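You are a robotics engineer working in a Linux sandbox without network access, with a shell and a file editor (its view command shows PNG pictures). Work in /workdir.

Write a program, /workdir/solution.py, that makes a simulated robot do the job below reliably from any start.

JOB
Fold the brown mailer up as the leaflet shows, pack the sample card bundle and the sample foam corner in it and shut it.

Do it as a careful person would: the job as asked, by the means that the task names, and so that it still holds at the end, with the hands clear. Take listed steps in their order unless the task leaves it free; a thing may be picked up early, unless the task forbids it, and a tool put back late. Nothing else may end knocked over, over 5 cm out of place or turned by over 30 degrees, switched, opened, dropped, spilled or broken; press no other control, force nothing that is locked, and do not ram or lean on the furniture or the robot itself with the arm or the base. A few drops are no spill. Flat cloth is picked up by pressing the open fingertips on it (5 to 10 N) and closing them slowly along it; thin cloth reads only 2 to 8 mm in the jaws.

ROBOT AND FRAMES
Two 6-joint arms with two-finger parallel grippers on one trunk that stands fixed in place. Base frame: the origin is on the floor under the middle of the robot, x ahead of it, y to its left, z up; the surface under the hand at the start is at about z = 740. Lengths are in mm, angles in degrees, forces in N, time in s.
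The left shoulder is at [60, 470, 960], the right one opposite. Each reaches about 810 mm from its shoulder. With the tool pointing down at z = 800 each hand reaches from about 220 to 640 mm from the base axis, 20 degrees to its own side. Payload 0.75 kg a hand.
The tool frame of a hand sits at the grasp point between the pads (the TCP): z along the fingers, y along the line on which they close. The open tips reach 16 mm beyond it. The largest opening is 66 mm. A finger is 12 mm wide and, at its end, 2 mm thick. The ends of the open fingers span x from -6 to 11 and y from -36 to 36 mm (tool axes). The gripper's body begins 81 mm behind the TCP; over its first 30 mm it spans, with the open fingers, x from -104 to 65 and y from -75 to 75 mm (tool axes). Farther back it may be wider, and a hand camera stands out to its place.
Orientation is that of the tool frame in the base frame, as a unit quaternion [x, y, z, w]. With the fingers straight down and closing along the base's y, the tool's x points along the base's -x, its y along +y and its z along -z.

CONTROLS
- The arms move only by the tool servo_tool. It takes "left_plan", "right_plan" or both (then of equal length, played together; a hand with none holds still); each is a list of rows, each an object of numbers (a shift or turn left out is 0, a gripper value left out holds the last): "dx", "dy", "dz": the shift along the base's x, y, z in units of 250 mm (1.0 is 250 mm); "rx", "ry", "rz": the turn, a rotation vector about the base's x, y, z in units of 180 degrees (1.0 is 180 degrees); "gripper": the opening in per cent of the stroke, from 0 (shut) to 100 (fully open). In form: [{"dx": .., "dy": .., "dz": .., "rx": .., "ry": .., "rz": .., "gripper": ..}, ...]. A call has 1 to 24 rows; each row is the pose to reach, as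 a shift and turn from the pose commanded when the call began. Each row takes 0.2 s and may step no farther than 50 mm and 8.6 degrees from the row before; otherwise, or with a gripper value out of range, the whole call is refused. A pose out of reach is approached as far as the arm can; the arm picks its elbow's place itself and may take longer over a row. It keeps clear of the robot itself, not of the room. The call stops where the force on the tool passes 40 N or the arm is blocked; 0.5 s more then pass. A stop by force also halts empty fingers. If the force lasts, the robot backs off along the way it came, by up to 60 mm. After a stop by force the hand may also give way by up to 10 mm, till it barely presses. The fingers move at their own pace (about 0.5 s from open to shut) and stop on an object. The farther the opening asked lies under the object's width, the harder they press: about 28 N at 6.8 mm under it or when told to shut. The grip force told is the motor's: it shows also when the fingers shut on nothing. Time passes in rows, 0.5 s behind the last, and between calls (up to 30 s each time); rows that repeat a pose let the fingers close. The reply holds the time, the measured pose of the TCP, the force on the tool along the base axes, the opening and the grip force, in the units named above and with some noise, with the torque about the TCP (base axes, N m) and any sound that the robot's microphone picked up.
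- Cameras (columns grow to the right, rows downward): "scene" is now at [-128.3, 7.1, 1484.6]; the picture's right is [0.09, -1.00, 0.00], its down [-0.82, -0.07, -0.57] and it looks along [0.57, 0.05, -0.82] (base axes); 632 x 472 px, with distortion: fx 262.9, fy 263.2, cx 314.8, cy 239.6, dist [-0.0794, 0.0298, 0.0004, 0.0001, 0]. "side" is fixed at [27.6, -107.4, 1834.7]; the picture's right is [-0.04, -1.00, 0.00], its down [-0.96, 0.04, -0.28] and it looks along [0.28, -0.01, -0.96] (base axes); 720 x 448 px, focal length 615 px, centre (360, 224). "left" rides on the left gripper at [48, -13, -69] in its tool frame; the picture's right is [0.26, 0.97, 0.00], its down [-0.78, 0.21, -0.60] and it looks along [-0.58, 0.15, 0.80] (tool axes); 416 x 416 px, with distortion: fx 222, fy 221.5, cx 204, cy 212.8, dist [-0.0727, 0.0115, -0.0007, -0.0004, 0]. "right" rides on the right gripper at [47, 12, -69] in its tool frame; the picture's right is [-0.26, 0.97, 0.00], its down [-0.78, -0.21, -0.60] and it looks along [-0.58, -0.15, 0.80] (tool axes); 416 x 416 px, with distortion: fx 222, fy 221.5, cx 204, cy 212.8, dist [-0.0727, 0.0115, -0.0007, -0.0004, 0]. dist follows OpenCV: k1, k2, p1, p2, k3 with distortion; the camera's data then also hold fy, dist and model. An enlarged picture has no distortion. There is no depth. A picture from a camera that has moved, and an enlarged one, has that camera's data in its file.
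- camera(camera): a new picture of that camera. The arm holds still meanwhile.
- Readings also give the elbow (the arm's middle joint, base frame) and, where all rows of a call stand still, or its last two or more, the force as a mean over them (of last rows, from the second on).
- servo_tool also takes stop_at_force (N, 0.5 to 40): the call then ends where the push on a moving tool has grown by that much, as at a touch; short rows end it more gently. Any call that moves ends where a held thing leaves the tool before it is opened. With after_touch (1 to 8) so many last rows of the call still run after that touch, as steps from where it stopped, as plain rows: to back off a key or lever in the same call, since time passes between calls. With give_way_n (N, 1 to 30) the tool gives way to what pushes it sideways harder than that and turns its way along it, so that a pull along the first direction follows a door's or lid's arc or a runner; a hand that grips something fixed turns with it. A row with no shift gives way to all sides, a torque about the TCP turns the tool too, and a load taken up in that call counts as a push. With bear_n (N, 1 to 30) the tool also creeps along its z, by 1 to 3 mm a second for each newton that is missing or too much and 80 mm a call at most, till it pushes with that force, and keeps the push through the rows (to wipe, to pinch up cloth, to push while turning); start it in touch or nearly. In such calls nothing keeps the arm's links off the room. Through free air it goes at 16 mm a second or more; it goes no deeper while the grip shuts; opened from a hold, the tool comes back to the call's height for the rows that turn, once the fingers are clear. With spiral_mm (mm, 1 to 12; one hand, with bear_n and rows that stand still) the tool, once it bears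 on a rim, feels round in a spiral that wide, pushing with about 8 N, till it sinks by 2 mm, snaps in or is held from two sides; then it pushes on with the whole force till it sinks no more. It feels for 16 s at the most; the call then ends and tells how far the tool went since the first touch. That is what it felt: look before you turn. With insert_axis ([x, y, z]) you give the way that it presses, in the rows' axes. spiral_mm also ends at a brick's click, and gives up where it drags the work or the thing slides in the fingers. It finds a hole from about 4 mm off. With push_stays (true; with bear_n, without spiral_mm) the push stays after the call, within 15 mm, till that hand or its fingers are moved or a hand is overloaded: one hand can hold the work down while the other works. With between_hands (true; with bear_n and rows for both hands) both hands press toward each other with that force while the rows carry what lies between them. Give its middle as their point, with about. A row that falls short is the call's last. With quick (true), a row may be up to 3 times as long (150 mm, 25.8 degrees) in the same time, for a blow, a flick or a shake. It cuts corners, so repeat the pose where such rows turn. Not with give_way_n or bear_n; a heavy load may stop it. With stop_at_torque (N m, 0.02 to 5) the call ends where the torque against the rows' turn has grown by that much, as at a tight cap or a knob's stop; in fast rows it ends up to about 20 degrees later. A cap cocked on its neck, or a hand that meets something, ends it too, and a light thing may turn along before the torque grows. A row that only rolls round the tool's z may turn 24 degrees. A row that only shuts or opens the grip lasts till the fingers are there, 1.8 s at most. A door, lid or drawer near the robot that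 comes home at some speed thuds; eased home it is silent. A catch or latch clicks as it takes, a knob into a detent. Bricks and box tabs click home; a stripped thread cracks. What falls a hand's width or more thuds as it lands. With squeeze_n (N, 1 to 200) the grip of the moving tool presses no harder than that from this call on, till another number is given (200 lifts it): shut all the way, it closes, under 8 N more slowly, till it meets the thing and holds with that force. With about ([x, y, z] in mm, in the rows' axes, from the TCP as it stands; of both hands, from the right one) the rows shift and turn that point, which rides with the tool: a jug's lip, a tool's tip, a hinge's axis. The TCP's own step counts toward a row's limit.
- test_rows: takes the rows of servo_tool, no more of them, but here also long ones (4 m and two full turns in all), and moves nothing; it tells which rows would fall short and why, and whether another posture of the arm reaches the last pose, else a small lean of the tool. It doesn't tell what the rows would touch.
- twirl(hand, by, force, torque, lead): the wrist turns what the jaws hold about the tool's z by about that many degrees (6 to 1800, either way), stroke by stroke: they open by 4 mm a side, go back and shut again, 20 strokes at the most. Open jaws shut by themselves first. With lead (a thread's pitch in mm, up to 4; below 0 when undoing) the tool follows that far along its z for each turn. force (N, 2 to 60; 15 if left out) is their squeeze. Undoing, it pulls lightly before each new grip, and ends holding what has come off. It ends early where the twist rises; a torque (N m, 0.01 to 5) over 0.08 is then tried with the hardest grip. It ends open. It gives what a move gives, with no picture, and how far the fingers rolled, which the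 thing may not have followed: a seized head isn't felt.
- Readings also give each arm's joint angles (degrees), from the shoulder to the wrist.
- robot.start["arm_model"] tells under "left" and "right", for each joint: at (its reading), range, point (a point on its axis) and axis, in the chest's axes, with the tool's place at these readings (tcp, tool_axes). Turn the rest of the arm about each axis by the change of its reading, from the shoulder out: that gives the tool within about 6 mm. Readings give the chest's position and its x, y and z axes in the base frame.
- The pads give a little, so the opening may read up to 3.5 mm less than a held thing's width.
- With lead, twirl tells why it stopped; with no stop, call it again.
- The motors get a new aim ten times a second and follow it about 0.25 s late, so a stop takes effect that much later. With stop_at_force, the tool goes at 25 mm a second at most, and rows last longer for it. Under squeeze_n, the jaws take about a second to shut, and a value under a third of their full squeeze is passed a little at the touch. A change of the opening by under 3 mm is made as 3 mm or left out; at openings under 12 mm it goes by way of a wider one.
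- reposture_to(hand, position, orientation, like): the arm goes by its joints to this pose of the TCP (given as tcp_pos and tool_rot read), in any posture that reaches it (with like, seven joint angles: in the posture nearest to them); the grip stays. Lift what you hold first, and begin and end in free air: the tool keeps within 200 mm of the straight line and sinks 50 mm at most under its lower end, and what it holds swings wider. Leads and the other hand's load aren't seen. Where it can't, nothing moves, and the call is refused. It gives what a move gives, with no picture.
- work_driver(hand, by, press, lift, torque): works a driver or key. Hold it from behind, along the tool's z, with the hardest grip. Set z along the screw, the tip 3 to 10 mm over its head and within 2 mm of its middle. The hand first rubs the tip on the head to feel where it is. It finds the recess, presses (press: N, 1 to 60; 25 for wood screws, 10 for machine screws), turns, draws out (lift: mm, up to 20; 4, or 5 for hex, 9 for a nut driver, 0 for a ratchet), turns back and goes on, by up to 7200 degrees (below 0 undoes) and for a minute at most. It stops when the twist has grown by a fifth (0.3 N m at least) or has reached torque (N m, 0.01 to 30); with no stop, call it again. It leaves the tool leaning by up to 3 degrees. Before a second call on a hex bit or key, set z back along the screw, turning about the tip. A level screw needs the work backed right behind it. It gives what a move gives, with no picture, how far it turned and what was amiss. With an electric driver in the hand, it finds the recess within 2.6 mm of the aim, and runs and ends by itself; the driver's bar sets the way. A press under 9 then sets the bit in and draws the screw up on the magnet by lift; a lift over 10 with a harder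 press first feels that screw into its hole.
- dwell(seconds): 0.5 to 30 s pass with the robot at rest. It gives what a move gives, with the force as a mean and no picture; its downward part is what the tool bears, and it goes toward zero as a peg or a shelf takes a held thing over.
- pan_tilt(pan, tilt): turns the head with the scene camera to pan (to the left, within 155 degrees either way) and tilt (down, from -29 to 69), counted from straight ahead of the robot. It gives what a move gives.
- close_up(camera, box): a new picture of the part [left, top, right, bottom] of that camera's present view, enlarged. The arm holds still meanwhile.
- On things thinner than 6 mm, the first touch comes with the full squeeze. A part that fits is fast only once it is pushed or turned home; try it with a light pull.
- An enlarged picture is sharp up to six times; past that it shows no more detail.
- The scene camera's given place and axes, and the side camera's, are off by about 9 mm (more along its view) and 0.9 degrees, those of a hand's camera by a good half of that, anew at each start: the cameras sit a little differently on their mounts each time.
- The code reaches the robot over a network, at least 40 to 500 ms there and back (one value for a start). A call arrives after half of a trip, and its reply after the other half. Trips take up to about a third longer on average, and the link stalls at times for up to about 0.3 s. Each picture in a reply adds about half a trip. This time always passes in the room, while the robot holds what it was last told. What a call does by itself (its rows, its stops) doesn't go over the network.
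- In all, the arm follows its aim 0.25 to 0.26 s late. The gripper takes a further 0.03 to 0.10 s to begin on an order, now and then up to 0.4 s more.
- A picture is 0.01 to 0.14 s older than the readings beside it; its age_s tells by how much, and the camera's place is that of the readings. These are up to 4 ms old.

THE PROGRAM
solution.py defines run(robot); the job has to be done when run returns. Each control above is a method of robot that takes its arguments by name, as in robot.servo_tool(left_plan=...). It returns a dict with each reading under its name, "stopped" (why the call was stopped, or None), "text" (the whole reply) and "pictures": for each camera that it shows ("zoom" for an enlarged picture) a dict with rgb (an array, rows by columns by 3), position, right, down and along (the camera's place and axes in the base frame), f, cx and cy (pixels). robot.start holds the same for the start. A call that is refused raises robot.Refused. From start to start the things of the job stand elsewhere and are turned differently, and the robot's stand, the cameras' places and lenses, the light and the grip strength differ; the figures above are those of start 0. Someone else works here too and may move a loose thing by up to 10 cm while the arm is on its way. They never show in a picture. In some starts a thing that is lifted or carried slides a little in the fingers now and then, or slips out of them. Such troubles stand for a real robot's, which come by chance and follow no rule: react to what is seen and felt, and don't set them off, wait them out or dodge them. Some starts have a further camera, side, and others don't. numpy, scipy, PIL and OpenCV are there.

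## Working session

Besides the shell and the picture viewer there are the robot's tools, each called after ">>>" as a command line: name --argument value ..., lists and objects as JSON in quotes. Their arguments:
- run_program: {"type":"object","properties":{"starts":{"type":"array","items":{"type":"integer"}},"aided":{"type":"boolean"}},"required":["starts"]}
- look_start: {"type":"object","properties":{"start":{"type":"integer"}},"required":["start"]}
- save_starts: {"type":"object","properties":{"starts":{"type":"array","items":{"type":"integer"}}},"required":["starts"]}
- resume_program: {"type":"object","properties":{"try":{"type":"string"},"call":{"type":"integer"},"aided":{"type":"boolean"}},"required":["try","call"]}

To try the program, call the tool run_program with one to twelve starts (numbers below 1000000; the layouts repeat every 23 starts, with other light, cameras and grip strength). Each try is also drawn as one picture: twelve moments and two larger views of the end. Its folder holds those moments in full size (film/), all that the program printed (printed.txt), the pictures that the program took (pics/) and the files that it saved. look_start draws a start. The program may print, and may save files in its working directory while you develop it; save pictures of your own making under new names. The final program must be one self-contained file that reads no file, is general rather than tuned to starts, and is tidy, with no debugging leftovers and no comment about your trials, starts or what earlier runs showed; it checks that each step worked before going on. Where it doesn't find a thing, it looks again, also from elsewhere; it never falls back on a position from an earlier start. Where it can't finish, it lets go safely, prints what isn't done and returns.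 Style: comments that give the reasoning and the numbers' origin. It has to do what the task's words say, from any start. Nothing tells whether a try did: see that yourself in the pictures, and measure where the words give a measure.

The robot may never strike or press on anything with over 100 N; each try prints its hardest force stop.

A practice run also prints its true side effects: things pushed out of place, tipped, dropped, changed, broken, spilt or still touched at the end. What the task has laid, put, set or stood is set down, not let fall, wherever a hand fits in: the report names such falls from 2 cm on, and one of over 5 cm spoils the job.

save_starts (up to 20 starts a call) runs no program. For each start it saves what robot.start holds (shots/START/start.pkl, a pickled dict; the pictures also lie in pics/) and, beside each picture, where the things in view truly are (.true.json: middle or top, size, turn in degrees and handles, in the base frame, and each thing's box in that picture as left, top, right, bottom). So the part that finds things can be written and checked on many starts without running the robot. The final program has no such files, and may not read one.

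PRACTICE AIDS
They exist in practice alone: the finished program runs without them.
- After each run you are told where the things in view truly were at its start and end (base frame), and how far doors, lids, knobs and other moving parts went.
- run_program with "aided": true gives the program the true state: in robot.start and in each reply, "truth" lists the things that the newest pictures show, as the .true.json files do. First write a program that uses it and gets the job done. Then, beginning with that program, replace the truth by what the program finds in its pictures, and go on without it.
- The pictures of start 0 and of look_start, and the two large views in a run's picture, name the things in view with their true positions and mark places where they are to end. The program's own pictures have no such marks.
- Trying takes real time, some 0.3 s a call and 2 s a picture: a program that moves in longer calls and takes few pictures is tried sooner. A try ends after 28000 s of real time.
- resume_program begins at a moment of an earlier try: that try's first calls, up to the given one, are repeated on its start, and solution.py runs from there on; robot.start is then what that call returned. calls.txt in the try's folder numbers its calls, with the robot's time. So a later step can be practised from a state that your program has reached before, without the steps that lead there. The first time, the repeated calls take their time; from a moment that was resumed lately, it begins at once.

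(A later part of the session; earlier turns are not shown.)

>>> resume_program --try "130_start719" --call 535 --aided true

```text
start 719: the program ran to its end; ended at 1003 s after 39 calls; force stops 0; side effects: sample cards was dropped, not set down; sample card bundle was let fall 8 cm into its place; picture: runs/133_start719/film.png
truly, at the start (base frame, mm): brown mailer middle [331.0, 21.0, 741.0], turned -57.0 degrees; sample card bundle middle [296.0, 357.0, 748.0], turned -144.0 degrees; brown mailer inside top [334.0, 24.0, 743.0], turned -57.0 degrees; sample foam corner middle [429.0, -278.0, 748.0], turned -140.0 degrees; brown mailer left back ear middle [340.0, 165.0, 741.0], turned to 0.0 degrees (shut 90.0, open 0.0); brown mailer left outer wall middle [262.0, 126.0, 741.0], turned to -0.0 degrees (shut 90.0, open 0.0); brown mailer left wall top middle [243.0, 155.0, 741.0], turned to 0.0 degrees (shut 90.0, open 0.0); brown mailer left inner wall middle [225.0, 184.0, 741.0], turned to 0.0 degrees (shut 90.0, open 0.0); brown mailer left lid wing middle [420.0, 205.0, 741.0], turned to 0.0 degrees (shut 90.0, open 0.0); brown mailer back wall middle [405.0, 70.0, 741.0], turned to -0.0 degrees (shut 90.0, open 0.0); brown mailer right front ear middle [321.0, -122.0, 741.0], turned to -0.0 degrees (shut 90.0, open 0.0); brown mailer left front ear middle [195.0, 70.0, 741.0], turned to -0.0 degrees (shut 90.0, open 0.0); brown mailer lid middle [477.0, 117.0, 741.0], turned to -0.0 degrees (shut 90.0, open 0.0); brown mailer right outer wall middle [399.0, -83.0, 741.0], turned to -0.0 degrees (shut 90.0, open 0.0); brown mailer right wall top middle [418.0, -113.0, 741.0], turned to 0.0 degrees (shut 90.0, open 0.0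); brown mailer right inner wall middle [437.0, -141.0, 741.0], turned to 0.0 degrees (shut 90.0, open 0.0)
truly, at the end (base frame, mm): brown mailer middle [348.0, 7.0, 741.0], turned -88.0 degrees; sample card bundle middle [356.0, 128.0, 748.0], turned -88.0 degrees; brown mailer inside top [352.0, 7.0, 743.0], turned -88.0 degrees; sample foam corner middle [418.0, -357.0, 748.0], turned -149.0 degrees; brown mailer left lid wing middle [405.0, 114.0, 860.0], turned to -2.5 degrees (shut 90.0, open 0.0); brown mailer left wall top middle [345.0, 97.0, 804.0], turned to 93.8 degrees (shut 90.0, open 0.0); brown mailer left outer wall middle [345.0, 100.0, 773.0], turned to 89.6 degrees (shut 90.0, open 0.0); brown mailer left inner wall middle [346.0, 93.0, 773.0], turned to 85.6 degrees (shut 90.0, open 0.0); brown mailer lid middle [407.0, 9.0, 859.0], turned to -0.9 degrees (shut 90.0, open 0.0); brown mailer front wall middle [292.0, 5.0, 773.0], turned to 89.4 degrees (shut 90.0, open 0.0); brown mailer back wall middle [405.0, 9.0, 773.0], turned to 89.4 degrees (shut 90.0, open 0.0); brown mailer tuck flap middle [409.0, 9.0, 942.0], turned to 0.1 degrees (shut 90.0, open 0.0); brown mailer right wall top middle [351.0, -83.0, 804.0], turned to 93.8 degrees (shut 90.0, open 0.0); brown mailer right inner wall middle [351.0, -79.0, 773.0], turned to 85.6 degrees (shut 90.0, open 0.0); brown mailer right lid wing middle [411.0, -96.0, 860.0], turned to -1.4 degrees (shut 90.0, open 0.0); brown mailer right outer wall middle [352.0, -87.0, 773.0], turned to 89.6 degrees (shut 90.0, open 0.0)
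truly, parts that move: brown mailer left back ear turns from 90 (shut) to 0 (open) degrees: 0 at the start, 0 to 89.5 on the way, 89.5 at the end; brown mailer left outer wall turns from 90 (shut) to 0 (open) degrees: -0 at the start, -0 to 89.6 on the way, 89.6 at the end; brown mailer left wall top turns from 90 (shut) to 0 (open) degrees: 0 at the start, 0 to 93.8 on the way, 93.8 at the end; brown mailer left inner wall turns from 90 (shut) to 0 (open) degrees: 0 at the start, 0 to 85.6 on the way, 85.6 at the end; brown mailer left lid wing turns from 90 (shut) to 0 (open) degrees: 0 at the start, -2.5 to 0 on the way, -2.5 at the end; brown mailer back wall turns from 90 (shut) to 0 (open) degrees: -0 at the start, -0 to 89.4 on the way, 89.4 at the end; brown mailer right front ear turns from 90 (shut) to 0 (open) degrees: -0 at the start, -0 to 89.5 on the way, 89.5 at the end; brown mailer left front ear turns from 90 (shut) to 0 (open) degrees: -0 at the start, -0 to -0 on the way, -0 at the end
start None [339.1, 217.4, 757.1] 49.4 13.5 [([344.0, 215.0, 748.0], -89.0, 0)]
up None [334.3, 223.3, 831.8] 49.4 13.1 [([340.0, 221.0, 823.0], -89.0, 1)]
across None [336.6, 177.7, 837.9] 49.4 14.0 [([342.0, 175.0, 829.0], -90.0, 1)]
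across None [337.7, 132.8, 836.5] 49.9 0.8 [([344.0, 130.0, 814.0], -90.0, 1)]
across stopped in row 1 (left hand): the held thing left the tool; the commanded pose is now the measured one [338.2, 126.0, 837.0] 19.8 0.0 [([354.0, 131.0, 748.0], -88.0, 0)]
across None [338.7, 84.7, 837.2] 0.0 0.1 [([354.0, 131.0, 748.0], -88.0, 0)]
over None [338.0, 189.6, 835.5] 65.5 0.0 [([354.0, 131.0, 748.0], -88.0, 0)]
down None [340.5, 186.6, 771.8] 64.5 0.0 [([356.0, 129.0, 748.0], -88.0, 0)]
grip None [337.4, 189.2, 762.2] 0.0 0.0 [([356.0, 128.0, 748.0], -88.0, 0)]
lift None [337.0, 234.8, 793.2] 0.0 0.1 [([356.0, 128.0, 748.0], -88.0, 0)]
lay None [338.9, 234.1, 764.2] 0.0 0.1 [([356.0, 128.0, 748.0], -88.0, 0)]
open None [338.6, 234.5, 763.2] 65.8 0.1 [([356.0, 128.0, 748.0], -88.0, 0)]
away None [335.4, 239.9, 852.9] 65.8 0.1 [([356.0, 128.0, 748.0], -88.0, 0)]
```

```bash
cd /workdir; cp /tmp/solution_129.py solution.py; sed -n 150,212p src/e_find.py; sed -n 1,59p src/g_hands.py
```

```text
def block(x0, x1, y0, y1):
    return np.array([(x0, y0), (x1, y0), (x1, y1), (x0, y1)], float)


# Each thing from above, as coloured blocks: brown cards with two white bands, and a white L.
LOOKS = {'card bundle': [(block(-25, 25, -45, 45), (160, 110, 55)), (block(-26.5, 26.5, 12.3, 30.5), WHITE),
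                         (block(-26.5, 26.5, -18.2, 0), WHITE)],
         'foam corner': [(block(-35, 35, -35, -11), WHITE), (block(-35, -11, -35, 35), WHITE)]}


class Thing:
    """One of the things to be packed, where it lies, and how well the picture matched it (1 at best)."""

    def __init__(self, name, x, y, yaw, match=1.0):
        self.name, self.middle, self.yaw, self.match = name, np.array([x, y, 0.0]), yaw, match

    def world(self, point):
        return np.asarray(point, float) @ yawed(self.yaw).T + self.middle

    def corners(self):
        flat = np.vstack([corners for corners, _ in LOOKS[self.name]])
        return self.world(np.c_[flat, np.zeros(len(flat))])


def hues(rgb):
    """How brown a picture is, with just a little of how bright: this hardly changes in the hand's own shadow."""
    bright = rgb.sum(2) + 60
    return np.dstack([(rgb[..., 0] - rgb[..., 2]) / bright, 0.07 * np.log(bright)])


def match_thing(view, name, near, reach, cell, yaws, top=THICK, ground=BLUE, looks=np.asarray):
    """Slides and turns a drawing of the thing over a map of the plane of its top face, and compares their looks."""
    half = int(62 / cell)                            # the bundle's half diagonal and a rim of 10 mm
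    counts = [int(r / cell) + half for r in reach]
    xs, ys = (middle + cell * np.arange(-count, count + 1) for middle, count in zip(near, counts))
    scale = view.data['f'] / np.linalg.norm(view.position - [*near[:2], top])
    image = table_map(view, cv2.GaussianBlur(view.rgb, (0, 0), max(0.3, 0.4 * cell * scale)), xs, ys, top)
    seen = table_map(view, 1 - view.robot, xs, ys, top) > 0.5
    best = Thing(name, *near[:2], 0, 0.0)
    if seen.mean() < 0.2:
        return best
    image = looks(np.where(seen[..., None], image, np.median(image[seen], 0)))
    foot = (view.position - near)[:2] * THICK / (view.position[2] - top + THICK)     # where its darker sides show
    for yaw in yaws:
        drawing = np.full((2 * half + 1, 2 * half + 1, 3), ground, np.uint8)
        for shade, shifts in ((0.55, (0, foot)), (1, (0,))):
            for corners, colour in LOOKS[name]:
                points = np.vstack([corners @ yawed(yaw)[:2, :2].T + shift for shift in shifts]) / cell + half
                hull = cv2.convexHull(np.round(16 * points[:, ::-1]).astype(np.int32))
                cv2.fillConvexPoly(drawing, hull, [shade * c for c in colour], cv2.LINE_AA, 4)
        drawing = looks(cv2.GaussianBlur(drawing.astype(np.float32), (0, 0), 0.8))
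        scores = cv2.matchTemplate(image, drawing, cv2.TM_CCOEFF_NORMED)
        _, score, _, (column, row) = cv2.minMaxLoc(np.nan_to_num(scores))
        if score > best.match:
            best = Thing(name, xs[row + half], ys[column + half], yaw, score)
    return best


def find_thing(view, name, near, reach, **options):
    """The best match within reach (along x and y) of a point: to 3 mm and 8 degrees, then to 1 mm and 1.5 degrees."""
    thing = match_thing(view, name, near, reach, 3, range(0, 360, 8), **options)
    return match_thing(view, name, thing.middle, (9, 9), 1, thing.yaw + np.arange(-9, 9.1, 1.5), **options)

# ---------------------------------------------------------------- simple moves
def finger(R, toward, opening):
    """The end of the finger that lies toward a direction, in the tool frame."""
    return TIP + [0, np.sign(R[:, 1] @ toward) * opening / 2, 0]


class Hands(Cell):
    """Moves that the steps of the job are made of; places are in the mailer's frame."""

    def way(self, point, R, opening=None, tip=TIP, push=(0, 0, 0)):
        """The Way that puts a point of the tool, by default the middle between the finger ends, at a place."""
        R = self.mailer.axes @ R
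        return Way(self.mailer.world(point) - R @ tip, R, opening, self.mailer.axes @ push)

    def where(self, hand, tip=TIP):
        p, R = self.arm[hand].pose()
        return self.mailer.local(p + R @ tip)

    def comfort(self, hand, ways, mailers=None):
        """The worst margin along some poses, up to 30; below zero they are awkward, and at -inf out of reach.

        It is in mm to the room and the mailer, and in degrees to a straight wrist, a straight or doubled-up elbow and
        the limits of the two rolling joints.
        """
        arm, worst = self.arm[hand], 30
        edges = [edge_points(m, self.overview.position)[0][::3] for m in mailers or [self.mailer]]
        q = arm.posture(ways[0].p, ways[0].R)
        for way, near in zip(ways, itertools.cycle(edges)):
            q = None if q is None else arm.solve(way.p, way.R, q)
            if q is None:
                return -np.inf
            angles = np.degrees(q)
            worst = min(worst, self.room.clearance(way) - 8, off_hand(way, near) - 14,
                        abs(angles[4]) - 8, angles[2] - 35, 152 - angles[2], 170 - np.abs(angles[[3, 5]]).max())
        return worst

    def go(self, hand, *ways, **options):
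        return self.move({hand: ways}, **options)

    def touch(self, hand, *ways, step=6, turn=4, **options):
        """A move in contact, at 30 mm a second: the robot's stops take a quarter of a second to act."""
        return self.move({hand: ways}, step=step, turn=turn, free=False, **options)

    def swing(self, **goals):
        """Takes hands through free air by their joints, never lower than the lower end of the way."""
        ways = {}
        for hand, goal in goals.items():
            arm = self.arm[hand]
            arm.trim = np.zeros(3)
            q = arm.posture(goal.p, goal.R)
            if q is None:
                raise Blocked(f'the {hand} arm does not reach {np.round(goal.p + TABLE)}')
            count = 1 + int(np.abs(q - arm.wanted).max() / np.radians(4.5))
            poses = [arm.pose(between_q) for between_q in np.linspace(arm.wanted, q, count + 1)]
            floor = min(poses[0][0][2], goal.p[2])
            ways[hand] = [Way([*p[:2], max(p[2], floor)], R, goal.opening) for p, R in poses[1:]]
        self.move(ways, step=48, turn=8.4)
        for hand, goal in goals.items():
            del self.arm[hand].trail[:-1]
```

```bash
cd /workdir; cmp solution.py /tmp/solution_129.py && echo same; wc -l solution.py; ls src dev
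```

```text
same
2390 solution.py
dev:
__pycache__
an1.py
astdiff.py
base.py
build.py
coll.py
crop.py
ctl.py
devjob.py
dry.py
ds.py
ed.py
go.py
h1.py
h2.py
h3.py
h4.py
h5.py
h6.py
h7.py
haultest.py
hs.py
kin.py
lagchk.py
lay.py
lay2.py
lib.py
lint.py
ls.py
mc.py
mk.sh
mm.sh
mv.py
n.sh
offl.py
old_h_fold_1.txt
ov.py
q.py
rect.py
s1.py
s2.py
s3.py
s4.py
s5.py
see.py
show.py
sim.py
t1.py
t10.py
t2.py
t20.py
t21.py
t22.py
t23.py
t24.py
t25.py
t26.py
t27.py
t3.py
t30.py
t31.py
t32.py
t33.py
t34.py
t35.py
t36.py
t4.py
t40.py
t41.py
t42.py
t43.py
t44.py
t45.py
t46.py
t47.py
t48.py
t5.py
t50.py
t51.py
t52.py
t6.py
t60.py
t61.py
t62.py
t63.py
t64.py
t65.py
t66.py
t67.py
t68.py
t69.py
t7.py
t70.py
t71.py
t72.py
t73.py
t74.py
t75.py
t76.py
t77.py
t8.py
t80.py
t9.py
t90.py
t91.py
t92.py
t93.py
tf.py
tops.py
vis.py
x1.py

src:
a_geom.py
b_model.py
c_vision.py
d_arm.py
e_find.py
f_cell.py
g_hands.py
h_fold.py
i_pack.py
j_job.py
```

View /workdir/v/ends_130.png

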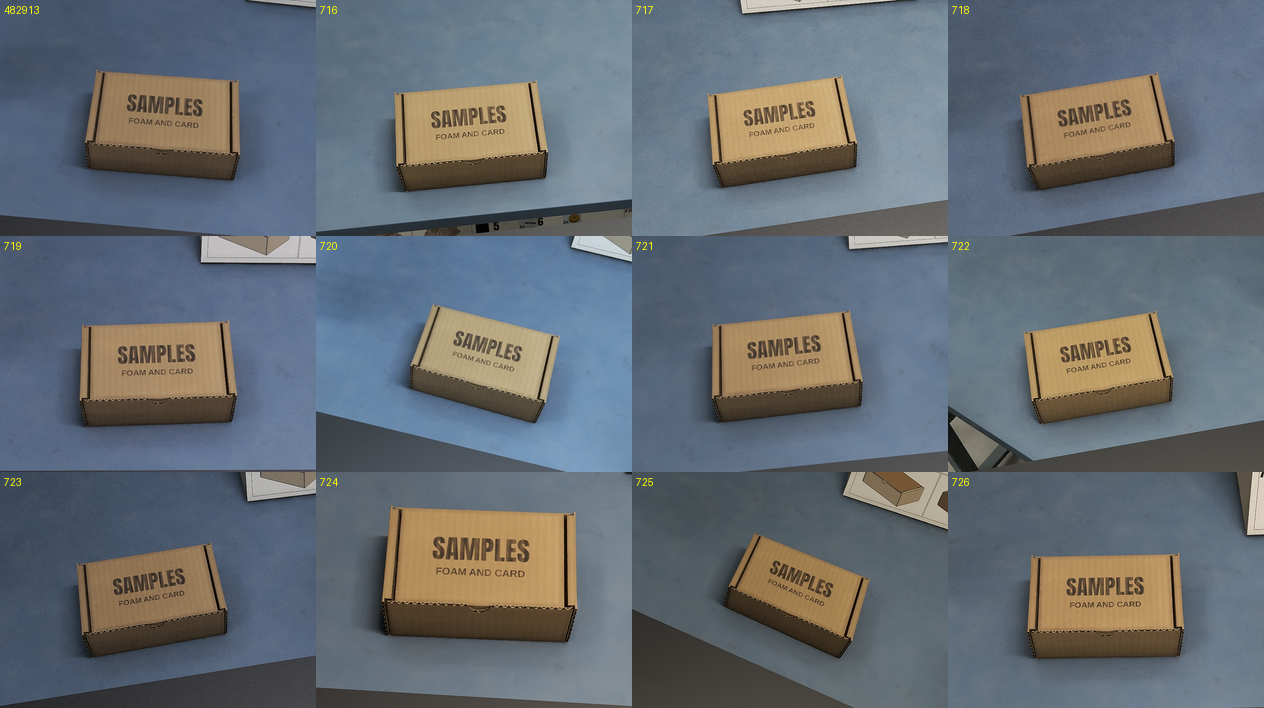

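```bash
cd /workdir; cat src/i_pack.py
```

```text
# ---------------------------------------------------------------- packing
class Grip:
    """A way to take a thing and lay it in the box: the spot gripped, in the thing's own frame, and where it goes."""

    def __init__(self, spot, place, turn):
        self.spot, self.place, self.turn = np.array([*spot, 0.0]), place, turn

    def axes(self, lean):
        """In the box the fingers close along X, and the hand leans forward to keep its camera off the lid."""
        return yawed(-self.turn) @ aim([0, lean, -1], [0, 1, 0])


LEAN = 0.28                          # tangent of that lean
# For each thing: its hand, the width gripped, the squeeze (foam dents from 7 N on) and the two grips that fit the box,
# whose floor is 168 by 110 mm. The foam corner is taken by one of its legs.
PACKING = {'card bundle': ('left', 52, 14, [Grip((0, 0), (-24, 0), 0), Grip((0, 0), (-24, 0), 180)]),
           'foam corner': ('right', 24, 7, [Grip((-23, 10), (36, -7), 0), Grip((10, -23), (36, 6), -90)])}
SURE = 0.66                          # a picture of the thing matches better than this; anything else matches worse
LIKELY = 0.55                        # enough close by, where the fingers hide a part and nothing else is in question


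class Packer(Folder):
    """Finds the card bundle and the foam corner, moves them out of the way and lays them in the box."""

    def glances(self, name):
        """The best match for a thing in one look after another.

        First the scene camera looks over the whole table and then closely at the best match, a second time with the
        arms standing aside. After that the hands' cameras look down on each part of the table in turn.
        """
        for _ in range(2):
            view = self.close_up(np.array([[x, y, 0] for x in (220, 700) for y in (-520, 520)]))
            near = find_thing(view, name, np.array([450, 0, 0]), (230, 540)).middle
            view = self.close_up(near + [[x, y, 0] for x in (-90, 90) for y in (-90, 90)])
            yield find_thing(view, name, near, (21, 21))
            self.swing(**{hand: Way(REST[hand] + [-40, -130 * SIDE[hand], 60], DOWN) for hand in HANDS})
        self.rest(*HANDS)
        for hand in (PACKING[name][0], OTHER[PACKING[name][0]]):
            for y in -SIDE[hand] * np.array([200, 420]):
                self.swing(**{hand: Way([300, y, 290], DOWN, OPEN)})      # over the upright lid's 235 mm
                view = self.hand_view(hand)
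                self.rest(hand)
                yield find_thing(view, name, np.array([430, y, 0]), (200, 240))

    def find(self, name):
        return next((thing for thing in self.glances(name) if thing.match > SURE), None)

    @staticmethod
    def grip_way(thing, grip, lean, lift, opening=None, push=(0, 0, 0)):
        """With no lift, the finger ends are 4 mm over the table, so they just clear the box's floor too."""
        R = yawed(thing.yaw) @ grip.axes(lean)
        return Way(thing.world(grip.spot) + (4 + lift) * UP - R @ TIP, R, opening, push)

    def approach(self, thing, grip, lean):
        """The hand comes down over the thing's middle, from where no finger hides it from the camera."""
        above = Grip((0, 0), grip.place, grip.turn)
        return [self.grip_way(thing, above, lean, lift, OPEN) for lift in (130, 60)]

    def haul(self, thing, goal, grip, lean):
        """The easiest way from one place of a thing to another, 14 mm over the table: its margin and its poses.

        The thing may be turned either way round, and evenly or mostly toward the end.
        """
        hand, shift, options = PACKING[thing.name][0], goal.middle - thing.middle, []
        short, first = wrap(goal.yaw - thing.yaw), self.approach(thing, grip, lean)
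        for turn, delay in itertools.product((short, short - 360 * np.sign(short)), (1, 2.5)):
            count = int(max(abs(turn) / 8, np.linalg.norm(shift) / 30, 2))
            places = [Thing(thing.name, *(thing.middle + part * shift)[:2], thing.yaw + turn * part ** delay)
                      for part in np.linspace(0, 1, count + 1)]
            ways = [self.grip_way(place, grip, lean, 14) for place in places]
            margin = self.comfort(hand, first + [self.grip_way(thing, grip, lean, 0)] + ways)
            options.append((margin - abs(turn) / 60 - delay / 2, ways))
        return max(options, key=lambda option: option[0])

    def holds(self, name):
        """Whether the jaws' opening fits the thing; foam may be squashed to less than half."""
        hand, width = PACKING[name][:2]
        return 0.4 * width < self.arm[hand].width < width + 5

    def pick(self, thing, grip, lean):
        """Grips a thing on the table after a last look from the hand; False if it has gone or is not in the jaws."""
        hand, width, squeeze, _ = PACKING[thing.name]
        high, low = self.approach(thing, grip, lean)
        self.swing(**{hand: high})
        self.go(hand, low)
        seen = find_thing(self.hand_view(hand), thing.name, thing.middle, (30, 30), looks=hues)
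        turn = wrap(seen.yaw - thing.yaw, 180 if thing.name == 'card bundle' else 360)
        self.say('pick', thing.name, seen.middle - thing.middle, turn, seen.match)
        if seen.match < LIKELY or np.linalg.norm(seen.middle - thing.middle) > 20 or abs(turn) > 15:
            return False
        thing.middle, thing.yaw = seen.middle, thing.yaw + turn
        self.go(hand, self.grip_way(thing, grip, lean, 40))
        self.settle(hand, self.grip_way(thing, grip, lean, 22, min(OPEN, width + 22)), 1.2)
        self.touch(hand, self.grip_way(thing, grip, lean, 0))
        self.touch(hand, self.grip_way(thing, grip, lean, 0, 0), squeeze_n=squeeze)
        self.say('gripped', self.arm[hand].width, self.where(hand))
        return self.holds(thing.name)

    def carry(self, name, ways, step=25):
        """Takes a thing along; False if it has left the jaws or has met something. A little sliding does no harm."""
        hand = PACKING[name][0]
        for _ in range(3):
            arrived = self.go(hand, *ways, step=step, free=False, carrying=True)
            if arrived or not self.holds(name) or 'left the tool' not in self.stopped:
                return arrived and self.holds(name)
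            ways = ways[np.argmin([np.linalg.norm(way.p - self.arm[hand].pose()[0]) for way in ways]):]
        return False

    def set_down(self, thing, grip, lean, opening):
        """Lowers what the hand holds onto the table or the box's floor and opens; False if it did not get there."""
        hand = PACKING[thing.name][0]
        self.carry(thing.name, [self.grip_way(thing, grip, lean, 2, push=-2 * UP)], 9)
        self.say('down', self.arm[hand].width, self.where(hand))
        if self.where(hand)[2] > THICK + 2:          # it stands on something
            return False
        self.shift(hand, 0 * UP, opening, free=False)
        self.shift(hand, 25 * UP, free=False, step=9, squeeze_n=200)
        return True

    def bring(self, thing, goal, grip, lean):
        """Carries a thing low over the table, where a slip is no fall, and lays it down; True if it got there."""
        return (self.pick(thing, grip, lean) and self.carry(thing.name, self.haul(thing, goal, grip, lean)[1])
                and self.set_down(goal, grip, lean, OPEN))

    def lift_off(self, hand):
        """Straight up from whatever the hand did, sideways out from before the lid, and to rest."""
        if self.where(hand)[2] < 100:
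            self.shift(hand, 3 * UP, OPEN, free=False, squeeze_n=200)
            self.shift(hand, (115 - self.where(hand)[2]) * UP, free=False, step=20)
        if self.mailer.boxed and abs(self.where(hand)[0]) < 200 and self.where(hand)[1] < HALF_Y:
            self.shift(hand, [0, min(-50 - self.where(hand)[1], 0), 10])
            self.shift(hand, [SIDE[hand] * 240 - self.where(hand)[0], 0, 0])
        self.rest(hand)

    def free_spots(self, thing, keep_off):
        """The nearest few spots on the thing's side of the table that are clear of some points and of the leaflet."""
        s = -SIDE[PACKING[thing.name][0]]
        spots = np.array([(x, s * y, 0) for x in range(290, 600, 40) for y in range(200, 520, 40)], float)
        # The thing reaches 52 mm from its middle; the rest of each gap is room for the hand.
        room = np.array([min(np.linalg.norm((keep_off - spot)[:, :2], axis=1).min() - 105,
                             self.room.off_leaflet(spot) - 120, depth_in(self.room.table, spot)[0] - 65, 0)
                         for spot in spots])
        handy = np.array([380, s * 400, 0])          # before its arm's shoulder
        cost = np.linalg.norm(spots - thing.middle, axis=1) + np.linalg.norm(spots - handy, axis=1) - 10 * room
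        return spots[np.argsort(cost)[:4], :2]

    def slide(self, thing, goal):
        """Draws a thing 80 mm toward a place with the fingertips on its top, which needs no set turn of the hand."""
        hand, _, _, grips = PACKING[thing.name]
        start = thing.world(grips[0].spot) + THICK * UP
        end = start + 80 * unit(goal.middle - thing.middle)
        # The hand leans by 31 degrees, to any side; the last number of each stop is the push in N.
        stops = (start + 70 * UP, 0), (start + 10 * UP, 0), (start, 6), (end, 6), (end + 70 * UP, 0)
        turns = [aim(yawed(side) @ [0.6, 0, -1], yawed(camera) @ [1, 0, 0])
                 for side in range(0, 360, 45) for camera in range(0, 360, 60)]
        ways = max(([Way(point - R @ TIP, R, 0, -force * UP) for point, force in stops] for R in turns),
                   key=lambda ways: self.comfort(hand, ways))
        self.say('slide', thing.name, self.comfort(hand, ways))
        if self.comfort(hand, ways) < -8:
            raise Failed(f'the {thing.name} is out of reach')
        self.swing(**{hand: ways[0]})
        self.go(hand, ways[1])
        self.press(hand, ways[2])
        self.touch(hand, ways[3], step=9)
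        self.let_go(hand)

    def park(self, thing, keep_off):
        """Lays a thing on the handiest free spot, turned so that it is easy to take again; False if it lies so now."""
        hand, _, _, grips = PACKING[thing.name]
        # On the open table the hand may also be turned by half a turn and lean either way.
        turned = [Grip(grip.spot[:2], grip.place, grip.turn + 180) for grip in grips]
        # For the next grip the hand's camera will point forward and outward, 60 degrees from where it does in the box.
        goals = [Thing(thing.name, *spot, grip.turn - 90 - 60 * SIDE[hand])
                 for spot in self.free_spots(thing, keep_off) for grip in grips]
        options = []
        for lean, goal, grip in itertools.product((LEAN, 0.6, -0.3), goals, grips + turned):
            options.append((self.haul(thing, goal, grip, lean)[0], goal, grip, lean))
            if options[-1][0] > 8:
                break
        margin, goal, grip, lean = max(options, key=lambda option: option[0])
        self.say('park', thing.name, margin, goal.middle, lean)
        if np.linalg.norm(goal.middle - thing.middle) < 15 and abs(wrap(goal.yaw - thing.yaw)) < 15:
            return False
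        if margin > -5:
            self.bring(thing, goal, grip, lean)
        else:
            self.slide(thing, goal)
        self.lift_off(hand)
        return True

    def put_aside(self, name, keep_off):
        """Moves a thing if it lies within 40 mm of where the mailer will be; on a crowded table less must do."""
        for gap in (40, 8, 8, 8, 8, 8):
            thing = self.find(name)
            if thing is None:
                raise Failed(f'the {name} was not found')
            clear = np.linalg.norm((keep_off[:, None] - thing.corners())[..., :2], axis=2).min() > gap
            if clear or not self.park(thing, keep_off):
                return
        raise Failed(f'the {name} could not be put out of the way')

    def in_box(self, name, place, turn):
        """A thing as it would lie at a place given in the mailer's frame."""
        return Thing(name, *self.mailer.world([*place, 0])[:2], self.mailer.yaw + turn)

    def load(self, thing, station):
        """One attempt to lay a thing in the box, which belongs at the station; True if it was let go there."""
        name = thing.name
        hand, width, _, grips = PACKING[name]
        # With the grip 205 mm from the box's middle, the hand's body stays clear of the wall and of the lid's wing.
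        stops = [(self.in_box(name, ([SIDE[hand] * 205, 0, 0] - yawed(grip.turn) @ grip.spot)[:2], grip.turn), grip)
                 for grip in grips]
        margin, beside, grip = max(((self.haul(thing, *stop, LEAN)[0], *stop) for stop in stops),
                                   key=lambda option: option[0])
        self.say('load', name, margin)
        crowded = np.abs(self.mailer.local(thing.corners())[:, 0]).min() < HALF_X + 35
        if crowded:                                  # no finger fits between the two, so the box is slid off it
            box = self.mailer
            self.drag(Mailer(box.x, box.y + 60 * np.sign(box.y - thing.middle[1]), box.yaw))
        busy = station.world([[x, y, 0] for x in (-230, 0, 230) for y in (-60, 60)])
        if (crowded or margin < -5) and self.park(thing, busy):
            return False
        # A thing may slide in the jaws on its way, so it is gripped afresh beside the box before it goes over the wall.
        if self.bring(thing, beside, grip, LEAN) and self.pick(beside, grip, LEAN):
            self.look()
            goal = self.in_box(name, grip.place, grip.turn)
            # At this height it clears the wall's 65 mm even if it hangs by its upper edge.
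            high = [self.grip_way(place, grip, LEAN, 84) for place in (beside, goal)]
            if self.carry(name, high):
                self.note('over')
                if self.set_down(goal, grip, LEAN, width + 7):
                    self.shift(hand, 75 * UP, step=20)
                    return True
            if self.holds(name):                     # something is in the way: back to the table, so that nothing falls
                self.shift(hand, max(90 - self.where(hand)[2], 0) * UP, free=False)
                if self.carry(name, high[:1]):
                    self.set_down(beside, grip, LEAN, OPEN)
        self.lift_off(hand)
        return False

    def inspect(self, name):
        """Looks for a thing in the box with its hand's camera, coming from the front to stay off the lid."""
        hand = PACKING[name][0]
        s, R = SIDE[hand], aim([0, LEAN, -1], [0, 1, 0])
        if abs(self.where(hand)[0]) > 100:
            self.swing(**{hand: self.way([s * 230, -50, 115], R, OPEN)})
            self.go(hand, self.way([s * 20, -50, 115], R))
        self.go(hand, self.way([s * 20, -12, 105], R, OPEN))
        thing = find_thing(self.hand_view(hand), name, self.mailer.world([0, 0, 0]), (66, 66),
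                           top=THICK + BOARD, ground=CARD, looks=hues)
        self.say('inspected', self.mailer.local(thing.middle), wrap(thing.yaw - self.mailer.yaw), thing.match)
        return thing

    def is_inside(self, thing):
        """The walls' inner faces are 84 and 55 mm from the middle; the picture may be 7 mm off."""
        return thing.match > LIKELY and (np.abs(self.mailer.local(thing.corners())[:, :2]) < [92, 62]).all()

    def pack(self, name, station):
        """Gets a thing into the box, which belongs at the station, and returns it as seen there from the hand."""
        for _ in range(9):
            self.look()
            self.place(station, 25)
            thing = self.find(name)
            if thing and not self.is_inside(thing) and not self.load(thing, station):
                continue
            thing = self.inspect(name)
            if self.is_inside(thing):
                return thing
            self.lift_off(PACKING[name][0])
        raise Failed(f'the {name} is not in the box')

    def push_left(self, thing, end, limit):
        """Pushes a thing in the box with the shut fingertips up to X = end, until its middle is seen left of limit."""
        def at(x, z):
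            return self.way([x, np.clip(Y, -8, 3), z], aim([0, LEAN, -1], [0, 1, 0]), 0)

        hand = PACKING[thing.name][0]
        for _ in range(3):
            # The fingers come down beside the bundle, or between the foam's legs.
            spot = thing.world([8, 8, 0]) if hand == 'right' else thing.middle + self.mailer.axes @ [42, 0, 0]
            X, Y, _ = self.mailer.local(spot)
            self.go(hand, at(X, 100), at(X, 30))
            self.touch(hand, at(X, 9), at(end, 9))
            self.note('pushed')
            self.touch(hand, at(end + 8, 12))
            self.go(hand, at(end + 8, 110))
            thing = self.inspect(thing.name)
            if not self.is_inside(thing) or self.mailer.local(thing.middle)[0] < limit:
                return
```

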